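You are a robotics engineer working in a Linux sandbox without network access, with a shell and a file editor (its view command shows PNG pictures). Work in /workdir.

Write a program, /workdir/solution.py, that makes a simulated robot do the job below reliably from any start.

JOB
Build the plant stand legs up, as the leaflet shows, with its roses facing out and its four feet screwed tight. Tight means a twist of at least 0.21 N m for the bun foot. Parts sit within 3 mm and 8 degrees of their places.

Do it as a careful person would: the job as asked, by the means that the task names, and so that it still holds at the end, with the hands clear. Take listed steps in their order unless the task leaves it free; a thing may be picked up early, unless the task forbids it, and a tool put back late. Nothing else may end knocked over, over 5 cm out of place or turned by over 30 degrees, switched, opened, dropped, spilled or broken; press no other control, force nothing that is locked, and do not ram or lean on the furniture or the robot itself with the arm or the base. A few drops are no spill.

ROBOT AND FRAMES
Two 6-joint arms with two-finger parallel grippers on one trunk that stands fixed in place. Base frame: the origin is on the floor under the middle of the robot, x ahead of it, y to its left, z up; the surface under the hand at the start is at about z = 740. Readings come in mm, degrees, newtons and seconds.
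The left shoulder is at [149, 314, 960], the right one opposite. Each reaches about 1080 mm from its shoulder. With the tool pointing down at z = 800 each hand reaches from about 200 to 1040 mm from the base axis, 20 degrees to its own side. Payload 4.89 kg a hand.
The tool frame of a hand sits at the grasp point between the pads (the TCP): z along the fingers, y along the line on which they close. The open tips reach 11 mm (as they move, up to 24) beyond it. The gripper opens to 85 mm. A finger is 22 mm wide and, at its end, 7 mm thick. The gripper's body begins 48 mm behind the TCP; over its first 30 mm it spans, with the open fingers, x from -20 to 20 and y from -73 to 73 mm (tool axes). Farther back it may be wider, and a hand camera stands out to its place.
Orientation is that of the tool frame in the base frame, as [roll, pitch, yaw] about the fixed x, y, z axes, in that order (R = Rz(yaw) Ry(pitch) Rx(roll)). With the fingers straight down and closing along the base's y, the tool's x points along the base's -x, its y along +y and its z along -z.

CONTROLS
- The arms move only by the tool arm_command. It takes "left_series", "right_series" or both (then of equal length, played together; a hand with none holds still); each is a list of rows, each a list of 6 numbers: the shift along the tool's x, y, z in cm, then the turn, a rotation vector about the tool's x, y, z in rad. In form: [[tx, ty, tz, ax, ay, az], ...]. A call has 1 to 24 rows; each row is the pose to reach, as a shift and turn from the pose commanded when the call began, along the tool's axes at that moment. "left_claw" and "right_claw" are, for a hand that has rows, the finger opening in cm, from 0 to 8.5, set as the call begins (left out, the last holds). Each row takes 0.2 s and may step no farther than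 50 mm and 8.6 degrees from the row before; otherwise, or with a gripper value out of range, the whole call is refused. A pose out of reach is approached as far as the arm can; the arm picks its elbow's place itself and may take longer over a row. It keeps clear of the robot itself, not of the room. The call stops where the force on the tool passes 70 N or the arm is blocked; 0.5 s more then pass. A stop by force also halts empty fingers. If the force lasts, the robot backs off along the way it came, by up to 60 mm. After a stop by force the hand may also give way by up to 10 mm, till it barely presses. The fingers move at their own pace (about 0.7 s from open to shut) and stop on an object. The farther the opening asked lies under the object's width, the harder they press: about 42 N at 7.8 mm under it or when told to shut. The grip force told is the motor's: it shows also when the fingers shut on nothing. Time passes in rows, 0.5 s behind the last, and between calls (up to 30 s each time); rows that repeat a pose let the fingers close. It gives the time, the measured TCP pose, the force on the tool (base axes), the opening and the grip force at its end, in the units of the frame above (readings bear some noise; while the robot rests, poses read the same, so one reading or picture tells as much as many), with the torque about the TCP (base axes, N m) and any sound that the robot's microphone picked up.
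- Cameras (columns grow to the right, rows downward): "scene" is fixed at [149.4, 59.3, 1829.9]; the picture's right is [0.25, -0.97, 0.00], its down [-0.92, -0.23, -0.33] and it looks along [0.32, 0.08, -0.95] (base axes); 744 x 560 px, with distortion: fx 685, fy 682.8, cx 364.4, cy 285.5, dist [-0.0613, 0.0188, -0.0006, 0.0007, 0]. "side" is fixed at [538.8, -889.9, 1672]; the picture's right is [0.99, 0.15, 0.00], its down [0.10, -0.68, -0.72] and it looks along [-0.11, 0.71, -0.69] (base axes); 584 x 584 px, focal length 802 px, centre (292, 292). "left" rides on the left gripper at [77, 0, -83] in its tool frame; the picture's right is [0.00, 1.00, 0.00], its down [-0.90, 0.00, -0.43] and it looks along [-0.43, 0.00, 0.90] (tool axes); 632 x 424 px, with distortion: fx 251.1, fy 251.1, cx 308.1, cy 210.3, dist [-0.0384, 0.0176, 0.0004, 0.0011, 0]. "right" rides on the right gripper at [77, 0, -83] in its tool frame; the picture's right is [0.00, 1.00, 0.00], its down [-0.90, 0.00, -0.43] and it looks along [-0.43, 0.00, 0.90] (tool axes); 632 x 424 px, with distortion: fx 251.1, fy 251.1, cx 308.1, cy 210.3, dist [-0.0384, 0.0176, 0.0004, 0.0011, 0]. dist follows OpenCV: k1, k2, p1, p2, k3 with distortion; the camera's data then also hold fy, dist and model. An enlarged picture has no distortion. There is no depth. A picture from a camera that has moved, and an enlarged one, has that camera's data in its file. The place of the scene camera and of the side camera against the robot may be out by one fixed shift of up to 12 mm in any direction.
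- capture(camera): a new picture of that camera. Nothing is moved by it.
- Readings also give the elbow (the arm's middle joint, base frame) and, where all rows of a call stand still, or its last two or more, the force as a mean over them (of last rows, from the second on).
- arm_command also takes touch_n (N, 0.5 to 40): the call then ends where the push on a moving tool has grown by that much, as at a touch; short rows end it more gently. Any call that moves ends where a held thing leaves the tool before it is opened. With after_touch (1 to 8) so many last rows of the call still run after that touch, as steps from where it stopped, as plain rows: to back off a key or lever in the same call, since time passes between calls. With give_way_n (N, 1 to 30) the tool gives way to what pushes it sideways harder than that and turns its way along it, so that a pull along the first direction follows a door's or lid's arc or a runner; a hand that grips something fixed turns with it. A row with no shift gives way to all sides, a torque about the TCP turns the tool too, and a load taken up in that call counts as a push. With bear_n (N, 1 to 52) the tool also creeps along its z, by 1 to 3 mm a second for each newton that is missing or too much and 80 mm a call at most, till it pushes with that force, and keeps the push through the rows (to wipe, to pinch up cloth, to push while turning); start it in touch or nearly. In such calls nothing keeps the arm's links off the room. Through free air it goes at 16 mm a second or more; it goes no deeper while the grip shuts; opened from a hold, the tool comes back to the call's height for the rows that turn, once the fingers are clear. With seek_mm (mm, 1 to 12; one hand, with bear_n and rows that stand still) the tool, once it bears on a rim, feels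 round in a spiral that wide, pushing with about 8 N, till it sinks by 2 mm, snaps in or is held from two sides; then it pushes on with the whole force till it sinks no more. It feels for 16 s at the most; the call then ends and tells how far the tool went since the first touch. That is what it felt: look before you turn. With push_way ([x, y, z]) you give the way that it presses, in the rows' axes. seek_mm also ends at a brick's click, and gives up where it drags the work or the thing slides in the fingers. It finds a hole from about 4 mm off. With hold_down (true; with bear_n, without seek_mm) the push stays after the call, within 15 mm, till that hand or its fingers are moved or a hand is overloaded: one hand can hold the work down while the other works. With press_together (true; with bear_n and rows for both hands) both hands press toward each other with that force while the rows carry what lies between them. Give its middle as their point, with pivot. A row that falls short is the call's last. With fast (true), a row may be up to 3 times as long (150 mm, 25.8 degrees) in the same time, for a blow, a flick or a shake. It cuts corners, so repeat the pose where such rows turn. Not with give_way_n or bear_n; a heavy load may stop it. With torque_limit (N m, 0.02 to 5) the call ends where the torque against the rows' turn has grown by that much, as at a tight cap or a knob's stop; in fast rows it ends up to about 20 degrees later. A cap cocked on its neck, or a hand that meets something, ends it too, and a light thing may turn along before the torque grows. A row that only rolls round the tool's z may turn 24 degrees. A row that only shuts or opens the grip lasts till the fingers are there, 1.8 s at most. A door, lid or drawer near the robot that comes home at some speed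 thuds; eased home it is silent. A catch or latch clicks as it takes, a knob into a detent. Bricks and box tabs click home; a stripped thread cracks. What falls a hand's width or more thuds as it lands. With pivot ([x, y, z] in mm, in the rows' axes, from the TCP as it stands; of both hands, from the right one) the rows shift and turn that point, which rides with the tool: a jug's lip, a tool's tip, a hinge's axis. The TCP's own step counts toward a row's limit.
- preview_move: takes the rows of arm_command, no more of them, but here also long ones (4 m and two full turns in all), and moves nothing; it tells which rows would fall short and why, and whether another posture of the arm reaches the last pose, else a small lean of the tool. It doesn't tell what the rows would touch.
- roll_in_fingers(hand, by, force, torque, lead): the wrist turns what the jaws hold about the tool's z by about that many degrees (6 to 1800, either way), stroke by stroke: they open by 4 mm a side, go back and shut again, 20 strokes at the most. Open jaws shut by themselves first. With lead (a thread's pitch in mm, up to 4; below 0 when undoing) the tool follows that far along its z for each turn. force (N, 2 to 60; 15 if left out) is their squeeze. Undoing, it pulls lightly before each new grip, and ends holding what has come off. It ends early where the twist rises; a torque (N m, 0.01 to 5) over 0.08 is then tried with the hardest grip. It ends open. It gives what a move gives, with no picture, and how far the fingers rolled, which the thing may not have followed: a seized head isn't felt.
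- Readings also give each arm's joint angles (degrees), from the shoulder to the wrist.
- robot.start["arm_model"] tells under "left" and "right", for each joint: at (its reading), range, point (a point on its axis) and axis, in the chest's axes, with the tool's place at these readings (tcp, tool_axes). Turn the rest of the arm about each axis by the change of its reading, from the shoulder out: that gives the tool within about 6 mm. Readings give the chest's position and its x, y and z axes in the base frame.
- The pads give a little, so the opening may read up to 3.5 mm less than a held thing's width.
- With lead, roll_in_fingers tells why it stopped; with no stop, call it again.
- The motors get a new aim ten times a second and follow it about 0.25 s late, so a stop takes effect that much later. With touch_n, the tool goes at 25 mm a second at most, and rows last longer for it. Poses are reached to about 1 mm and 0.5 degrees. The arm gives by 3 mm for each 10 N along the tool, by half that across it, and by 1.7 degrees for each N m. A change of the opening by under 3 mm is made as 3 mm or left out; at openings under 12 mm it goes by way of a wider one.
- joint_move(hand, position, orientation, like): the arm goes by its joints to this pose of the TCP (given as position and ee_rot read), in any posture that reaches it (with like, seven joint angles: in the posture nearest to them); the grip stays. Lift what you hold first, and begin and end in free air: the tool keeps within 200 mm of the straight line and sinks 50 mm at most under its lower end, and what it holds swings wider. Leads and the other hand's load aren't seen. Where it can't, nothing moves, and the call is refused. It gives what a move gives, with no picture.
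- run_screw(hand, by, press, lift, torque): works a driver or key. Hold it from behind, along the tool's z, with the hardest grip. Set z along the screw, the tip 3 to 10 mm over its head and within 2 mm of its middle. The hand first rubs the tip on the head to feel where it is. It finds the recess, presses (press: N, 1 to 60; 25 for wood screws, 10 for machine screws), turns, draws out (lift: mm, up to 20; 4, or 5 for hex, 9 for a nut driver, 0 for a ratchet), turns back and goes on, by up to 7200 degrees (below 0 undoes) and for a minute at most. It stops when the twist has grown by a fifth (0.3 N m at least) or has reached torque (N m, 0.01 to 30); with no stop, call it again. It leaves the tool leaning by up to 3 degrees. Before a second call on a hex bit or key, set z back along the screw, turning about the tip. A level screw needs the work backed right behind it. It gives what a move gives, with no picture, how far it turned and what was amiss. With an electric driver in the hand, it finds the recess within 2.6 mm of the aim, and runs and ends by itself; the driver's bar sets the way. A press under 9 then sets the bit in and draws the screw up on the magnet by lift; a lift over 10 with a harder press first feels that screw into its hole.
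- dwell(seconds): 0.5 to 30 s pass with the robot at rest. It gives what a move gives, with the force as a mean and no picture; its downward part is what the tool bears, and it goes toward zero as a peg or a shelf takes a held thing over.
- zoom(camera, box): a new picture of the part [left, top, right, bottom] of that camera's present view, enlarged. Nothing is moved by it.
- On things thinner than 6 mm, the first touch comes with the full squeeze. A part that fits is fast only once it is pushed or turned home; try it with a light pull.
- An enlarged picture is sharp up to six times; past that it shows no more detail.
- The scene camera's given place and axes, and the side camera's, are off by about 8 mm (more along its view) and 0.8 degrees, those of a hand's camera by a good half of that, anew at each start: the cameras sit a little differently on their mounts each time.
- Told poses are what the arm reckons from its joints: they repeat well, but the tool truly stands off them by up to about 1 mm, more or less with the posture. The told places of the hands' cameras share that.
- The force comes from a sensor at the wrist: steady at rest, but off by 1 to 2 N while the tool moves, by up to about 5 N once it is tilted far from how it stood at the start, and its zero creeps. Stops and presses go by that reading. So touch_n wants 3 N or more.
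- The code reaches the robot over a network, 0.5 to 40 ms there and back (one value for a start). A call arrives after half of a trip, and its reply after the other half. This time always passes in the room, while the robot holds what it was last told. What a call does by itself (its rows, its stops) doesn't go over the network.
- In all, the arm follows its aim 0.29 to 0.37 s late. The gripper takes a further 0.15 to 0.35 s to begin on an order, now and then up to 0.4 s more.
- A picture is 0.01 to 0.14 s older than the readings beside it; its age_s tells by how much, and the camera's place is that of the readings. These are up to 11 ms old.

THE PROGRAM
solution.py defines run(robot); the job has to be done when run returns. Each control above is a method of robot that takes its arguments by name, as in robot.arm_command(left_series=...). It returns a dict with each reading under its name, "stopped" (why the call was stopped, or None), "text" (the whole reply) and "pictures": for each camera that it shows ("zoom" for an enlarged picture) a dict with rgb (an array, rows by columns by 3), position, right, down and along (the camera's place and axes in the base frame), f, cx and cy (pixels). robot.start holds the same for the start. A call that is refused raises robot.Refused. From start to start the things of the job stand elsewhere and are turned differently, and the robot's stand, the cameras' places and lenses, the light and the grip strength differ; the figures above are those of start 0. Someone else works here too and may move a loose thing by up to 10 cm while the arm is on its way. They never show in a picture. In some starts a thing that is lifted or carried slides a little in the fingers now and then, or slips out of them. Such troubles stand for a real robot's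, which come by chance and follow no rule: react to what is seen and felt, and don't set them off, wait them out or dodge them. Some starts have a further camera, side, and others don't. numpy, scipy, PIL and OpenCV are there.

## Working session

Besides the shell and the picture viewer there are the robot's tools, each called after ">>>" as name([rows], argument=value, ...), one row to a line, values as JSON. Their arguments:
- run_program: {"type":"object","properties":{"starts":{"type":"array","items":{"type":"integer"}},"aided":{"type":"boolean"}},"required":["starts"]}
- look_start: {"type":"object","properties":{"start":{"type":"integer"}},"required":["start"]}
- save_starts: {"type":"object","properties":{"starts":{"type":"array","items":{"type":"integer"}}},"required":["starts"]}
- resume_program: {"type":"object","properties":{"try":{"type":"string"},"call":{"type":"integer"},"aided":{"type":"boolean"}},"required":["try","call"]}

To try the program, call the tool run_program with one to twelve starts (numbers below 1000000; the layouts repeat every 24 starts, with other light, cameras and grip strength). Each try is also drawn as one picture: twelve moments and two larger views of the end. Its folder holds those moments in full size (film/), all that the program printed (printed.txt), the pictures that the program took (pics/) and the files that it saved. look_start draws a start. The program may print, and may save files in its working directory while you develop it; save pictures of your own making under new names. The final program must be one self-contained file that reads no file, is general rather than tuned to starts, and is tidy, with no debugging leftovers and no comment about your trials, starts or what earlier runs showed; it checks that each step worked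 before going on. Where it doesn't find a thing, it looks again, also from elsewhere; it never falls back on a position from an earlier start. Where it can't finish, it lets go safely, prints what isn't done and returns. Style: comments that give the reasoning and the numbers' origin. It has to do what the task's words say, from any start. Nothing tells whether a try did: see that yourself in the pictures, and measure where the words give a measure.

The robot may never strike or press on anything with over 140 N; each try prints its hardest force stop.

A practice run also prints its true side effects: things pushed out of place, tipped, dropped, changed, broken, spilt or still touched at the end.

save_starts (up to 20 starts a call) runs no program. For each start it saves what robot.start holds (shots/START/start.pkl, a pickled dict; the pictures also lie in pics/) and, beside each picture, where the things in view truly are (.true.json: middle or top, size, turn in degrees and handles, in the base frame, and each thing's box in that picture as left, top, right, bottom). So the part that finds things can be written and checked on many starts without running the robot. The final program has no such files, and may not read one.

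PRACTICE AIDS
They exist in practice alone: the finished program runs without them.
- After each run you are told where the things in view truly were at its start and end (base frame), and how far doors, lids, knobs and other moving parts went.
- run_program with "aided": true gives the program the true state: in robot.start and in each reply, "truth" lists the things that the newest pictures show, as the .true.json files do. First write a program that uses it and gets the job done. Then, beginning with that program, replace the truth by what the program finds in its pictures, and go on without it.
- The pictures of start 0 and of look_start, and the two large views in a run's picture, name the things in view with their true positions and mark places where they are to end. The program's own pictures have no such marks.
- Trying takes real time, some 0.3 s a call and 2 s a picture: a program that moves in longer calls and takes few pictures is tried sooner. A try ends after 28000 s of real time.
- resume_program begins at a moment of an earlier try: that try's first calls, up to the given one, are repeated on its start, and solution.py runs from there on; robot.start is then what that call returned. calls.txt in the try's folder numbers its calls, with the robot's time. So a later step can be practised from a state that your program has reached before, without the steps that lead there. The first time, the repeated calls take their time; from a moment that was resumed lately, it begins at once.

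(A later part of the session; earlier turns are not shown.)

>>> run_program(starts=[39,42,24,30,26,32,35,45], aided=true)

```text
start 39: the program ran to its end; ended at 1646 s after 800 calls; force stops 0; side effects: none; picture: runs/030_start39/film.png
truly, at the start (base frame, mm): stand top middle [737.0, 198.0, 828.0], turned -96.0 degrees; corner block middle [648.0, 422.0, 760.0], turned -92.0 degrees; rose apron middle [704.0, -285.0, 760.0], turned -7.0 degrees; turned leg middle [666.0, 500.0, 787.0], turned 30.0 degrees; corner block middle [562.0, 229.0, 760.0], turned -120.0 degrees; rose apron middle [686.0, -4.0, 766.0], turned -93.0 degrees; turned leg middle [540.0, 388.0, 787.0], turned -149.0 degrees; corner block middle [588.0, 173.0, 760.0], turned 84.0 degrees; rose apron middle [756.0, -8.0, 766.0], turned -93.0 degrees; turned leg middle [750.0, 517.0, 787.0], turned -88.0 degrees; corner block middle [940.0, 448.0, 760.0], turned -54.0 degrees; rose apron middle [826.0, -12.0, 766.0], turned -93.0 degrees; turned leg middle [587.0, 311.0, 787.0], turned -149.0 degrees; cross rail middle [770.0, -129.0, 746.0], turned -176.0 degrees; cross rail middle [790.0, -183.0, 746.0], turned 5.0 degrees; bun foot middle [648.0, 345.0, 753.0], turned 119.0 degrees
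truly, at the end (base frame, mm): stand top middle [736.0, 199.0, 828.0], turned -96.0 degrees; corner block middle [814.0, 264.0, 776.0], turned 176.0 degrees; rose apron middle [728.0, 125.0, 776.0], turned -6.0 degrees; turned leg middle [657.0, 134.0, 843.0], turned 74.0 degrees; corner block middle [801.0, 120.0, 776.0], turned 86.0 degrees; rose apron middle [662.0, 207.0, 776.0], turned -96.0 degrees; turned leg middle [671.0, 278.0, 843.0], turned -160.0 degrees; corner block middle [657.0, 135.0, 776.0], turned -3.0 degrees; rose apron middle [809.0, 193.0, 776.0], turned 85.0 degrees; turned leg middle [814.0, 263.0, 843.0], turned -32.0 degrees; corner block middle [671.0, 278.0, 776.0], turned -96.0 degrees; rose apron middle [742.0, 273.0, 776.0], turned 174.0 degrees; turned leg middle [801.0, 121.0, 843.0], turned -160.0 degrees; cross rail middle [736.0, 199.0, 897.0], turned 129.0 degrees; cross rail middle [736.0, 199.0, 897.0], turned 39.0 degrees; bun foot middle [815.0, 264.0, 916.0], turned 125.0 degrees

start 42: the program ran to its end; ended at 1123 s after 570 calls; force stops 0; side effects: stand leg on the floor; picture: runs/030_start42/film.png
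truly, at the start (base frame, mm): stand top middle [706.0, 188.0, 828.0], turned -86.0 degrees; corner block middle [528.0, 111.0, 760.0], turned -54.0 degrees; rose apron middle [555.0, -1.0, 766.0], turned -98.0 degrees; turned leg middle [546.0, 455.0, 787.0], turned 45.0 degrees; corner block middle [609.0, 533.0, 760.0], turned -166.0 degrees; rose apron middle [625.0, -10.0, 766.0], turned -98.0 degrees; turned leg middle [721.0, 521.0, 754.0], turned 175.0 degrees; corner block middle [540.0, 287.0, 760.0], turned -127.0 degrees; rose apron middle [694.0, -20.0, 766.0], turned -98.0 degrees; turned leg middle [517.0, 217.0, 787.0], turned -177.0 degrees; corner block middle [557.0, 375.0, 760.0], turned 69.0 degrees; rose apron middle [764.0, -29.0, 766.0], turned -98.0 degrees; turned leg middle [753.0, 375.0, 796.0], turned 21.0 degrees; cross rail middle [665.0, -133.0, 746.0], turned 4.0 degrees; cross rail middle [674.0, -208.0, 746.0], turned -9.0 degrees; bun foot middle [628.0, 391.0, 753.0], turned 106.0 degrees
truly, at the end (base frame, mm): stand top middle [706.0, 188.0, 828.0], turned -86.0 degrees; corner block middle [639.0, 111.0, 776.0], turned 2.0 degrees; rose apron middle [711.0, 113.0, 776.0], turned 4.0 degrees; turned leg middle [640.0, 110.0, 843.0], turned 49.0 degrees; corner block middle [629.0, 255.0, 776.0], turned -86.0 degrees; rose apron middle [781.0, 192.0, 776.0], turned 93.0 degrees; turned leg middle [487.0, 102.0, 15.0], turned -77.0 degrees; corner block middle [773.0, 265.0, 776.0], turned -172.0 degrees; rose apron middle [633.0, 183.0, 776.0], turned -86.0 degrees; turned leg middle [629.0, 254.0, 843.0], turned -167.0 degrees; corner block middle [783.0, 120.0, 776.0], turned 94.0 degrees; rose apron middle [700.0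, 261.0, 776.0], turned -176.0 degrees; turned leg middle [773.0, 264.0, 843.0], turned 9.0 degrees; cross rail middle [665.0, -133.0, 746.0], turned 4.0 degrees; cross rail middle [674.0, -208.0, 746.0], turned -9.0 degrees; bun foot middle [628.0, 391.0, 753.0], turned 106.0 degrees

start 24: the program ran to its end; ended at 1429 s after 716 calls; force stops 0; side effects: none; picture: runs/030_start24/film.png
truly, at the start (base frame, mm): stand top middle [419.0, 171.0, 828.0], turned 179.0 degrees; corner block middle [246.0, 26.0, 760.0], turned 122.0 degrees; rose apron middle [249.0, 155.0, 760.0], turned 134.0 degrees; turned leg middle [266.0, 370.0, 787.0], turned -106.0 degrees; corner block middle [322.0, 337.0, 760.0], turned 6.0 degrees; rose apron middle [375.0, -10.0, 766.0], turned -90.0 degrees; turned leg middle [465.0, 321.0, 796.0], turned 174.0 degrees; corner block middle [468.0, 532.0, 760.0], turned -56.0 degrees; rose apron middle [445.0, -10.0, 766.0], turned -90.0 degrees; turned leg middle [380.0, 487.0, 787.0], turned -72.0 degrees; corner block middle [265.0, 511.0, 760.0], turned -80.0 degrees; rose apron middle [511.0, -271.0, 760.0], turned 161.0 degrees; turned leg middle [592.0, 550.0, 787.0], turned -171.0 degrees; cross rail middle [504.0, -123.0, 746.0], turned 173.0 degrees; cross rail middle [398.0, -185.0, 746.0], turned -6.0 degrees; bun foot middle [314.0, 427.0, 753.0], turned -82.0 degrees
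truly, at the end (base frame, mm): stand top middle [420.0, 171.0, 828.0], turned 179.0 degrees; corner block middle [492.0, 97.0, 776.0], turned 89.0 degrees; rose apron middle [655.0, -116.0, 800.0], turned 62.0 degrees; turned leg middle [266.0, 370.0, 787.0], turned -106.0 degrees; corner block middle [348.0, 99.0, 776.0], turned -1.0 degrees; rose apron middle [419.0, 96.0, 776.0], turned -1.0 degrees; turned leg middle [465.0, 321.0, 796.0], turned 174.0 degrees; corner block middle [349.0, 243.0, 776.0], turned -91.0 degrees; rose apron middle [347.0, 172.0, 776.0], turned -91.0 degrees; turned leg middle [380.0, 487.0, 787.0], turned -72.0 degrees; corner block middle [493.0, 241.0, 776.0], turned -178.0 degrees; rose apron middle [420.0, 244.0, 776.0], turned 179.0 degrees; turned leg middle [592.0, 550.0, 787.0], turned -171.0 degrees; cross rail middle [504.0, -122.0, 746.0], turned 174.0 degrees; cross rail middle [398.0, -185.0, 746.0], turned -6.0 degrees; bun foot middle [314.0, 427.0, 753.0], turned -82.0 degrees

start 30: the program ran to its end; ended at 1539 s after 756 calls; force stops 0; side effects: none; picture: runs/030_start30/film.png
truly, at the start (base frame, mm): stand top middle [727.0, 359.0, 828.0], turned -87.0 degrees; corner block middle [684.0, 586.0, 760.0], turned -163.0 degrees; rose apron middle [547.0, 264.0, 760.0], turned 63.0 degrees; turned leg middle [846.0, 508.0, 796.0], turned -142.0 degrees; corner block middle [542.0, 547.0, 760.0], turned 175.0 degrees; rose apron middle [693.0, 131.0, 766.0], turned -88.0 degrees; turned leg middle [768.0, 675.0, 754.0], turned 171.0 degrees; corner block middle [568.0, 380.0, 760.0], turned 34.0 degrees; rose apron middle [763.0, 134.0, 766.0], turned -88.0 degrees; turned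 leg middle [703.0, 710.0, 787.0], turned -40.0 degrees; corner block middle [963.0, 615.0, 760.0], turned -67.0 degrees; rose apron middle [833.0, 137.0, 766.0], turned -88.0 degrees; turned leg middle [598.0, 541.0, 787.0], turned 48.0 degrees; cross rail middle [743.0, 22.0, 746.0], turned -5.0 degrees; cross rail middle [721.0, -75.0, 746.0], turned 20.0 degrees; bun foot middle [868.0, 690.0, 753.0], turned -119.0 degrees
truly, at the end (base frame, mm): stand top middle [727.0, 357.0, 828.0], turned -90.0 degrees; corner block middle [799.0, 429.0, 776.0], turned -180.0 degrees; rose apron middle [727.0, 282.0, 776.0], turned 1.0 degrees; turned leg middle [798.0, 430.0, 843.0], turned -153.0 degrees; corner block middle [655.0, 284.0, 776.0], turned -2.0 degrees; rose apron middle [725.0, 431.0, 776.0], turned -180.0 degrees; turned leg middle [655.0, 429.0, 843.0], turned 158.0 degrees; corner block middle [799.0, 285.0, 776.0], turned 90.0 degrees; rose apron middle [800.0, 358.0, 776.0], turned 90.0 degrees; turned leg middle [799.0, 285.0, 843.0], turned -130.0 degrees; corner block middle [654.0, 429.0, 776.0], turned -89.0 degrees; rose apron middle [653.0, 356.0, 776.0], turned -89.0 degrees; turned leg middle [654.0, 285.0, 843.0], turned 24.0 degrees; cross rail middle [727.0, 357.0, 897.0], turned 45.0 degrees; cross rail middle [726.0, 357.0, 897.0], turned -45.0 degrees; bun foot middle [655.0, 285.0, 916.0], turned -132.0 degrees

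start 26: the program ran to its end; ended at 1432 s after 695 calls; force stops 0; side effects: none; picture: runs/030_start26/film.png
truly, at the start (base frame, mm): 
truly, at the end (base frame, mm): stand top middle [694.0, -448.0, 828.0], turned -130.0 degrees; corner block middle [796.0, -440.0, 776.0], turned 140.0 degrees; rose apron middle [742.0, -392.0, 776.0], turned 139.0 degrees; turned leg middle [703.0, -549.0, 843.0], turned -56.0 degrees; corner block middle [703.0, -549.0, 776.0], turned 51.0 degrees; rose apron middle [646.0, -504.0, 776.0], turned -40.0 degrees; turned leg middle [687.0, -346.0, 843.0], turned 49.0 degrees; corner block middle [593.0, -457.0, 776.0], turned -41.0 degrees; rose apron middle [639.0, -400.0, 776.0], turned -131.0 degrees; turned leg middle [795.0, -440.0, 843.0], turned -98.0 degrees; corner block middle [687.0, -347.0, 776.0], turned -130.0 degrees; rose apron middle [751.0, -496.0, 776.0], turned 49.0 degrees; turned leg middle [592.0, -456.0, 843.0], turned -16.0 degrees; cross rail middle [695.0, -448.0, 897.0], turned 5.0 degrees; cross rail middle [694.0, -448.0, 897.0], turned 95.0 degrees; bun foot middle [593.0, -456.0, 916.0], turned 84.0 degrees

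start 32: the program ran to its end; ended at 1189 s after 645 calls; force stops 0; side effects: none; picture: runs/030_start32/film.png
truly, at the start (base frame, mm): stand top middle [692.0, 179.0, 828.0], turned 174.0 degrees; corner block middle [537.0, 276.0, 760.0], turned 137.0 degrees; rose apron middle [559.0, -55.0, 760.0], turned 91.0 degrees; turned leg middle [602.0, 421.0, 787.0], turned 16.0 degrees; corner block middle [864.0, 512.0, 760.0], turned 15.0 degrees; rose apron middle [675.0, -10.0, 766.0], turned -90.0 degrees; turned leg middle [676.0, 375.0, 787.0], turned -136.0 degrees; corner block middle [545.0, 147.0, 760.0], turned 7.0 degrees; rose apron middle [745.0, -10.0, 766.0], turned -90.0 degrees; turned leg middle [621.0, 531.0, 787.0], turned 116.0 degrees; corner block middle [656.0, 440.0, 760.0], turned -3.0 degrees; rose apron middle [923.0, -67.0, 760.0], turned 172.0 degrees; turned leg middle [919.0, 491.0, 787.0], turned -102.0 degrees; cross rail middle [738.0, -124.0, 746.0], turned -8.0 degrees; cross rail middle [783.0, -211.0, 746.0], turned 19.0 degrees; bun foot middle [567.0, 340.0, 753.0], turned -40.0 degrees
truly, at the end (base frame, mm): stand top middle [692.0, 179.0, 828.0], turned 174.0 degrees; corner block middle [772.0, 242.0, 776.0], turned 172.0 degrees; rose apron middle [685.0, 106.0, 776.0], turned -6.0 degrees; turned leg middle [602.0, 421.0, 787.0], turned 16.0 degrees; corner block middle [613.0, 114.0, 776.0], turned -6.0 degrees; rose apron middle [619.0, 187.0, 776.0], turned -97.0 degrees; turned leg middle [676.0, 375.0, 787.0], turned -136.0 degrees; corner block middle [756.0, 100.0, 776.0], turned 84.0 degrees; rose apron middle [629.0, -183.0, 749.0], turned 155.0 degrees; turned leg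 middle [621.0, 531.0, 787.0], turned 116.0 degrees; corner block middle [629.0, 259.0, 776.0], turned -95.0 degrees; rose apron middle [558.0, -185.0, 755.0], turned 86.0 degrees; turned leg middle [919.0, 491.0, 787.0], turned -102.0 degrees; cross rail middle [738.0, -124.0, 746.0], turned -8.0 degrees; cross rail middle [783.0, -211.0, 746.0], turned 19.0 degrees; bun foot middle [567.0, 340.0, 753.0], turned -40.0 degrees

start 35: the program ran to its end; ended at 1656 s after 785 calls; force stops 0; side effects: none; picture: runs/030_start35/film.png
truly, at the start (base frame, mm): stand top middle [733.0, 226.0, 828.0], turned -92.0 degrees; corner block middle [532.0, 414.0, 760.0], turned 129.0 degrees; rose apron middle [551.0, 153.0, 760.0], turned 62.0 degrees; turned leg middle [735.0, 554.0, 787.0], turned 7.0 degrees; corner block middle [587.0, 274.0, 760.0], turned -101.0 degrees; rose apron middle [782.0, -218.0, 760.0], turned 68.0 degrees; turned leg middle [815.0, 562.0, 787.0], turned 55.0 degrees; corner block middle [579.0, 332.0, 760.0], turned -162.0 degrees; rose apron middle [754.0, 27.0, 766.0], turned -92.0 degrees; turned leg middle [689.0, 438.0, 787.0], turned -62.0 degrees; corner block middle [588.0, 411.0, 760.0], turned 167.0 degrees; rose apron middle [824.0, 24.0, 766.0], turned -92.0 degrees; turned leg middle [659.0, 367.0, 787.0], turned -115.0 degrees; cross rail middle [685.0, -79.0, 746.0], turned 2.0 degrees; cross rail middle [712.0, -126.0, 746.0], turned 0.0 degrees; bun foot middle [562.0, 514.0, 753.0], turned 134.0 degrees
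truly, at the end (base frame, mm): stand top middle [732.0, 226.0, 828.0], turned -93.0 degrees; corner block middle [663.0, 301.0, 776.0], turned -93.0 degrees; rose apron middle [727.0, 153.0, 776.0], turned -3.0 degrees; turned leg middle [657.0, 158.0, 843.0], turned -91.0 degrees; corner block middle [656.0, 158.0, 776.0], turned -3.0 degrees; rose apron middle [807.0, 224.0, 776.0], turned 88.0 degrees; turned leg middle [808.0, 294.0, 843.0], turned -7.0 degrees; corner block middle [808.0, 295.0, 776.0], turned 178.0 degrees; rose apron middle [658.0, 230.0, 776.0], turned -93.0 degrees; turned leg middle [663.0, 302.0, 843.0], turned -71.0 degrees; corner block middle [801.0, 150.0, 776.0], turned 86.0 degrees; rose apron middle [735.0, 300.0, 776.0], turned 178.0 degrees; turned leg middle [801.0, 151.0, 843.0], turned -97.0 degrees; cross rail middle [731.0, 227.0, 897.0], turned 132.0 degrees; cross rail middle [732.0, 227.0, 897.0], turned 42.0 degrees; bun foot middle [663.0, 302.0, 916.0], turned 114.0 degrees

start 45: the program ran to its end; ended at 1718 s after 848 calls; force stops 0; side effects: none; picture: runs/030_start45/film.png
truly, at the start (base frame, mm): stand top middle [472.0, 240.0, 828.0], turned -90.0 degrees; corner block middle [391.0, 446.0, 760.0], turned -16.0 degrees; rose apron middle [305.0, 23.0, 760.0], turned 82.0 degrees; turned leg middle [604.0, 197.0, 787.0], turned -161.0 degrees; corner block middle [339.0, 272.0, 760.0], turned -177.0 degrees; rose apron middle [450.0, 22.0, 766.0], turned -81.0 degrees; turned leg middle [351.0, 381.0, 787.0], turned 117.0 degrees; corner block middle [286.0, 126.0, 760.0], turned -64.0 degrees; rose apron middle [520.0, 33.0, 766.0], turned -81.0 degrees; turned leg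 middle [299.0, 600.0, 787.0], turned 112.0 degrees; corner block middle [324.0, 526.0, 760.0], turned -124.0 degrees; rose apron middle [589.0, 44.0, 766.0], turned -81.0 degrees; turned leg middle [282.0, 243.0, 787.0], turned 153.0 degrees; cross rail middle [391.0, -76.0, 746.0], turned -2.0 degrees; cross rail middle [402.0, -158.0, 746.0], turned 5.0 degrees; bun foot middle [483.0, 566.0, 753.0], turned 83.0 degrees
truly, at the end (base frame, mm): stand top middle [471.0, 243.0, 828.0], turned -90.0 degrees; corner block middle [399.0, 316.0, 776.0], turned -92.0 degrees; rose apron middle [471.0, 317.0, 776.0], turned 179.0 degrees; turned leg middle [544.0, 315.0, 843.0], turned -149.0 degrees; corner block middle [543.0, 170.0, 776.0], turned 89.0 degrees; rose apron middle [472.0, 170.0, 776.0], turned 0.0 degrees; turned leg middle [542.0, 171.0, 843.0], turned 86.0 degrees; corner block middle [398.0, 172.0, 776.0], turned -1.0 degrees; rose apron middle [397.0, 245.0, 776.0], turned -90.0 degrees; turned leg middle [400.0, 316.0, 843.0], turned 142.0 degrees; corner block middle [544.0, 315.0, 776.0], turned -178.0 degrees; rose apron middle [546.0, 242.0, 776.0], turned 89.0 degrees; turned leg middle [399.0, 171.0, 843.0], turned 153.0 degrees; cross rail middle [471.0, 243.0, 897.0], turned -45.0 degrees; cross rail middle [471.0, 243.0, 897.0], turned -135.0 degrees; bun foot middle [542.0, 171.0, 916.0], turned 92.0 degrees
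```

```bash
cd /workdir; N=60 python3 dev/brief.py 030 39 42 24 30
```

```text
== 030_start24
  > c34 bun foot [617. 437. 755.] left lean -6 z 3 cost 0.0
    c42 set down at [ 582. -220. 742.]
  > c51 corner block [266. 512. 761.] left lean -39 z 18 cost 0.0
    c59 set down at [ 357. -265. 741.]
  > c188 apron [250. 156. 761.] left lean 0 z 13 cost 3.5
    c235 TROUBLE the apron sticks above its seat
    c236 set down at [ 702. -130. 742.]
  > c245 apron [ 703. -128. 761.] left lean 0 z 13 cost 1.7
    c258 sight True C slip 5.5 20.6 | true-taken [18.5 -0.3 38. ] true-est [13.8 0.1 50.1] tilt true 64 est 20.4 taken 0.1
    c258 TROUBLE the apron has slid in the fingers
    c259 set down at [ 702. -130. 742.]
    c259 NOTE arc of 11
    c260 TROUBLE the left arm stopped on its way: fell short
    c261 TROUBLE the left arm stopped on its way: fell short
    c274 set down at [ 702. -130. 742.]
    c274 NOTE arc of 11
    c276 TROUBLE the left arm stopped on its way: fell short
    c287 set down at [ 702. -130. 742.]
    c287 NOTE arc of 11
    c289 TROUBLE the left arm stopped on its way: fell short
    c290 TROUBLE the left arm stopped on its way: fell short
    c300 set down at [ 702. -130. 742.]
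    c300 NOTE arc of 11
    c303 sight True slip 16.0 31.9 | true-taken [34.5 -0.7 33.5] true-est [26.6 -0.2 29.8] tilt true 90 est 31.5 taken 0.6
    c303 NOTE arc of 16
    c312 TROUBLE the apron has not stayed where it was put
    c332 NOTE askew at [ 686. -110. 742.] 5 []
  > c417 apron [ 511. -270. 761.] right lean 25 z 20 cost 0.9
    c427 set down at [ 687. -205. 742.]
  > c436 apron [ 687. -203. 761.] left lean 0 z 13 cost 0.5
    c469 mouth False -3.3 [-1.3 0.9 -0.5]
    c491 mouth False -8.1 [-0.6 0.8 0.3] [ -0.6 -14.3 0.3]
  > c528 apron [ 741. -133. 761.] right lean -25 z 20 cost 4.5
    c533 TROUBLE the apron is no longer where it was
    c555 NOTE askew at [ 686. -110. 742.] 5 []
    c564 NOTE askew at [709. -26. 742.] 5 []
    c573 NOTE askew at [ 694. -354. 742.] 5 []
    c581 NOTE askew at [ 285. -391. 741.] 4 []
    c581 TROUBLE no hand can get at a apron
    c595 TROUBLE no hand can get at a apron
    c607 TROUBLE no hand can get at a apron
    c619 TROUBLE no hand can get at a apron
    c631 TROUBLE no hand can get at a apron
    c643 TROUBLE no hand can get at a apron
    c655 TROUBLE no hand can get at a apron
    c667 TROUBLE no hand can get at a apron
    c679 TROUBLE no hand can get at a apron
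    c691 TROUBLE no hand can get at a apron
    c703 TROUBLE no hand can get at a apron
    c715 TROUBLE no hand can get at a apron
    Not done; still to go on: 1 x apron, 4 x leg, 1 x cross rail, 1 x cross rail, 4 x bun foot
    c716 end cpu 785
== 030_start30
  > c32 corner block [962. 614. 760.] left lean 10 z 15 cost 0.0
    c40 set down at [580. -39. 739.]
  > c425 leg [767. 673. 754.] left lean 120 z 40 cost 1.2
    c434 set down at [592. 559. 756.]
  > c595 bun foot [867. 689. 753.] left lean 32 z 8 cost 1.1
    c603 set down at [850. 6. 740.]
  > c648 bun foot [622. 662. 753.] left lean 20 z 6 cost 0.7
    c657 set down at [670. 6. 740.]
  > c702 bun foot [556. 659. 753.] left lean 20 z 6 cost 0.7
    c710 set down at [670. 6. 740.]
  > c720 bun foot [670. 6. 753.] left lean 0 z 4 cost 0.0
    The stand is built and its feet are tight.
    c756 end cpu 93
== 030_start39
  > c33 corner block [940. 448. 761.] left lean 9 z 16 cost 0.0
    c41 set down at [ 581. -183. 741.]
  > c80 corner block [648. 422. 761.] left lean -20 z 9 cost 1.1
    c82 TROUBLE the corner block is no longer where it was
  > c310 apron [756. -8. 766.] left lean 0 z 13 cost 4.3
    c342 mouth False -8.1 [0.1 0.3 0.9] [-15.7 -13.6 -2.9]
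  > c462 leg [749. 517. 789.] left lean -32 z 62 cost 1.3
    c470 sight True slip 8.0 9.1 | true-taken [-1.4 0. 0.6] true-est [ 8.5 -0.5 0.8] tilt true 0 est 8.6 taken 0.5
    c470 TROUBLE the leg has slid in the fingers
    c470 set down at [565. 207. 741.]
    c472 sight True slip 8.0 9.1 | true-taken [-1. -0.5 0.2] true-est [ 8.9 -1.1 0.4] tilt true 9 est 0.1 taken 9.1
    c479 TROUBLE the leg has not stayed where it was put
  > c640 bun foot [580. 543. 754.] left lean 32 z 8 cost 1.1
    c648 set down at [ 626. -123. 741.]
  > c691 bun foot [675. 564. 754.] left lean 45 z 10 cost 1.5
    c699 set down at [ 731. -137. 741.]
  > c744 bun foot [539. 470. 754.] left lean 20 z 6 cost 0.6
    c753 set down at [ 731. -137. 741.]
  > c763 bun foot [ 731. -137. 754.] left lean 0 z 4 cost 0.0
    The stand is built and its feet are tight.
    c800 end cpu 120
== 030_start42
  > c114 corner block [611. 533. 760.] left lean -39 z 16 cost 0.0
    c121 set down at [530. 127. 740.]
    c129 TROUBLE the corner block has not stayed where it was put
  > c424 leg [723. 520. 754.] left lean 120 z 40 cost 1.3
    c433 set down at [526. 174. 757.]
    c435 TROUBLE the leg has slipped out of the fingers
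    c436 SOUND heard: thud, thud
    c450 NOTE askew at [707. 186. 740.] 5 []
    c459 NOTE askew at [502. 198. 740.] 5 []
    c472 NOTE askew at [ 615. -364. 740.] 5 []
    c481 NOTE askew at [ 943. -295. 740.] 5 []
    c489 NOTE askew at [954. -9. 740.] 5 []
    c498 NOTE askew at [ 880. -392. 740.] 5 []
    c503 TROUBLE no hand can get at a leg
    c510 TROUBLE no hand can get at a leg
    c516 TROUBLE no hand can get at a leg
    c522 TROUBLE no hand can get at a leg
    c528 TROUBLE no hand can get at a leg
    c534 TROUBLE no hand can get at a leg
    c540 TROUBLE no hand can get at a leg
    c546 TROUBLE no hand can get at a leg
    c552 TROUBLE no hand can get at a leg
    c558 TROUBLE no hand can get at a leg
    c564 TROUBLE no hand can get at a leg
    c570 TROUBLE no hand can get at a leg
    Not done; still to go on: 1 x leg, 1 x cross rail, 1 x cross rail, 4 x bun foot
    c570 end cpu 435
```

```bash
cd /workdir; N=50 python3 dev/brief.py 030 26 32 35 45
```

```text
== 030_start26
  > c27 bun foot [1012. -415. 753.] right lean 20 z 6 cost 5.9
    c36 set down at [ 629. -802. 740.]
  > c336 leg [ 761. -128. 788.] right lean 0 z 57 cost 0.1
    c345 held 0.48 [ 0. -0. 0. -0.]
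    c348 held 0.46 [-0. 0. 0. 0.]
  > c367 leg [ 770. -285. 788.] right lean 0 z 57 cost 0.1
    c378 held 0.48 [-0. 0. 0. -0.]
  > c641 bun foot [ 889. -123. 753.] right lean 20 z 6 cost 0.6
    c649 set down at [ 502. -717. 740.]
  > c659 bun foot [ 502. -717. 753.] right lean 0 z 4 cost 0.0
    The stand is built and its feet are tight.
    c695 end cpu 75
== 030_start32
  > c37 corner block [537. 275. 761.] left lean -20 z 9 cost 1.2
    c47 sight True slip 0.8 95.2 | true-taken [ 0.4 -0.1 1.9] true-est [ 7.2 0.2 -7.6] tilt true 0 est 84.7 taken 0.1
    c47 TROUBLE the corner block has slid in the fingers
    c47 set down at [ 584. -201. 741.]
    c47 NOTE arc of 48
    c50 sight True slip 3.0 114.3 | true-taken [0.3 0.1 1.4] true-est [10.6 0.5 -5.9] tilt true 0 est 65.4 taken 0.3
    c50 NOTE arc of 58
  > c121 corner block [862. 512. 761.] left lean 37 z 21 cost 0.0
    c129 set down at [ 584. -201. 741.]
    c138 TROUBLE the corner block has not stayed where it was put
  > c181 corner block [654. 439. 761.] left lean -8 z 14 cost 0.0
    c190 set down at [ 584. -201. 741.]
  > c275 apron [746. -11. 767.] left lean 0 z 13 cost 4.3
    c288 sight True C slip 1.1 62.1 | true-taken [-1.5 -0.1 1.1] true-est [-13.2 0.6 -17. ] tilt true 0 est 62.5 taken 0.5
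    c288 TROUBLE the apron has slid in the fingers
    c289 set down at [ 584. -201. 741.]
    c292 held 0.47 [ 4.1 -0.2 -3. -13.6]
    c293 held 0.54 [ 0. -0. -0. -0.]
    c293 sight True slip 5.1 48.5 | true-taken [-1.6 0.1 1.3] true-est [-13.5 1. -11.4] tilt true 62 est 13.1 taken 61.6
    c300 TROUBLE the apron has not stayed where it was put
  > c358 apron [924. -68. 761.] right lean 0 z 20 cost 2.0
    c366 set down at [ 584. -201. 741.]
    c375 TROUBLE the apron has not stayed where it was put
  > c389 apron [ 582. -216. 761.] left lean 0 z 13 cost 0.2
    c392 TROUBLE the apron is no longer where it was
  > c406 apron [ 610. -213. 761.] right lean 25 z 20 cost 4.2
    c414 TROUBLE the fingers shut to 4 mm on the apron
  > c429 apron [ 903. -361. 761.] right lean -19 z 8 cost 0.0
    c432 TROUBLE the apron is no longer where it was
    c455 NOTE askew at [ 969. -354. 741.] 5 []
    c464 NOTE askew at [ 678. -381. 741.] 5 []
    c467 TROUBLE no hand can get at a apron
    c486 NOTE askew at [ 563. -173. 741.] 3 []
    c486 TROUBLE no hand can get at a apron
    c505 NOTE askew at [ 562. -173. 741.] 3 []
    c505 TROUBLE no hand can get at a apron
    c524 NOTE askew at [ 559. -170. 741.] 3 []
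    c524 TROUBLE no hand can get at a apron
  > c543 apron [ 547. -187. 761.] left lean 0 z 25 cost 0.4
    c545 TROUBLE the apron is no longer where it was
    c567 NOTE askew at [ 557. -194. 741.] 5 []
  > c567 apron [ 905. -371. 761.] right lean -20 z 9 cost 0.0
    c570 TROUBLE the apron is no longer where it was
    c593 NOTE askew at [ 969. -354. 741.] 5 []
    c602 NOTE askew at [ 678. -381. 741.] 5 []
    c605 TROUBLE no hand can get at a apron
    c624 NOTE askew at [ 563. -173. 741.] 3 []
    c624 TROUBLE no hand can get at a apron
  > c641 apron [ 590. -404. 761.] right lean 25 z 20 cost 1.5
    c644 TROUBLE the apron is no longer where it was
    Not done; still to go on: 2 x apron, 4 x leg, 1 x cross rail, 1 x cross rail, 4 x bun foot
    c645 end cpu 631
== 030_start35
  > c95 corner block [587. 410. 761.] left lean -20 z 9 cost 1.3
    c119 TROUBLE the corner block has slipped out of the fingers
  > c281 apron [ 782. -218. 760.] right lean 0 z 13 cost 0.3
    c291 set down at [566. 222. 741.]
  > c511 cross rail [ 711. -126. 746.] left lean -180 z 10 cost 0.2
    c520 TROUBLE the cross rail has slipped out of the fingers
  > c528 cross rail [ 680. -128. 746.] left lean -180 z 10 cost 0.2
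    c541 sight True C slip 4.3 2.9 | true-taken [-1.3 0.4 -0.5] true-est [-0.8 -0.2 5.1] tilt true 180 est 2.8 taken 0.1
    c541 TROUBLE the cross rail has slid in the fingers
    c541 set down at [ 641. -153. 752.]
    c541 NOTE arc of 2
    c543 sight True slip 4.3 2.9 | true-taken [-0.9 -0.3 -0.1] true-est [-0.4 -0.9 5.5] tilt true 180 est 3.0 taken 0.3
    c543 NOTE arc of 2
  > c625 bun foot [886. 507. 754.] left lean 20 z 6 cost 0.7
    c633 set down at [ 761. -108. 740.]
  > c678 bun foot [837. 627. 754.] left lean -45 z 10 cost 5.1
    c687 set down at [581. 402. 741.]
  > c731 bun foot [561. 514. 754.] left lean 20 z 6 cost 0.7
    c739 set down at [641. -93. 740.]
  > c749 bun foot [641. -93. 754.] left lean 0 z 4 cost 0.0
    The stand is built and its feet are tight.
    c785 end cpu 94
== 030_start45
  > c94 corner block [324. 526. 762.] left lean -20 z 9 cost 2.4
    c102 sight True slip 2.9 5.5 | true-taken [-0. 0.4 0.9] true-est [ 2.5 -0.3 1. ] tilt true 0 est 5.4 taken 0.2
    c104 sight True C slip 2.3 5.8 | true-taken [0. 1. 0.8] true-est [ 1.8 -0.1 0.4] tilt true 6 est 0.3 taken 5.6
    c115 mouth False -1.0 [0.3 0. 1.4]
    c118 sight True C slip 2.1 5.6 | true-taken [0.2 0.3 1.1] true-est [ 1.7 -0.9 0.4] tilt true 6 est 0.5 taken 6.0
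    c130 STOP row 2 (left hand): it sank and bears again, or is held from two sides
    c130 NOTE bear 12 {'seek_mm': 3} sank 24.1 [0.1 0.4 1.9]
    c154 TROUBLE the corner block sticks above its seat
    c155 set down at [332. 491. 742.]
  > c193 corner block [339. 272. 762.] left lean 0 z 7 cost 3.0
    c201 set down at [662. -78. 741.]
  > c328 apron [519. 34. 767.] left lean 0 z 13 cost 4.0
    c369 proud -1.9
  > c372 apron [588. 44. 767.] left lean 0 z 13 cost 4.4
    c387 sight True C slip 5.9 2.0 | true-taken [-0.7 -0.1 0.6] true-est [-3.8 -0.7 4.9] tilt true 0 est 2.2 taken 0.3
    c387 TROUBLE the apron has slid in the fingers
    c387 set down at [ 647. -109. 741.]
  > c555 cross rail [391. -75. 747.] left lean -25 z 7 cost 0.9
    c592 proud -2.1
  > c595 cross rail [ 402. -158. 747.] left lean 155 z 5 cost 1.0
    c637 proud -2.4
  > c640 bun foot [365. 605. 755.] left lean 20 z 6 cost 3.4
    c649 set down at [ 542. -124. 741.]
  > c659 bun foot [ 542. -124. 755.] left lean 0 z 4 cost 0.1
    c684 proud -2.1
  > c688 bun foot [618. 573. 755.] left lean 32 z 8 cost 1.0
    c696 set down at [ 542. -124. 741.]
  > c706 bun foot [ 542. -124. 755.] left lean 0 z 4 cost 0.1
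    c735 proud -2.2
  > c739 bun foot [483. 567. 755.] left lean -20 z 6 cost 1.0
    c747 set down at [587. -79. 741.]
  > c792 bun foot [416. 549. 755.] left lean -20 z 6 cost 0.9
    c800 set down at [587. -79. 741.]
  > c810 bun foot [587. -79. 755.] left lean 0 z 4 cost 0.0
    c842 proud -2.4
    The stand is built and its feet are tight.
    c848 end cpu 106
```

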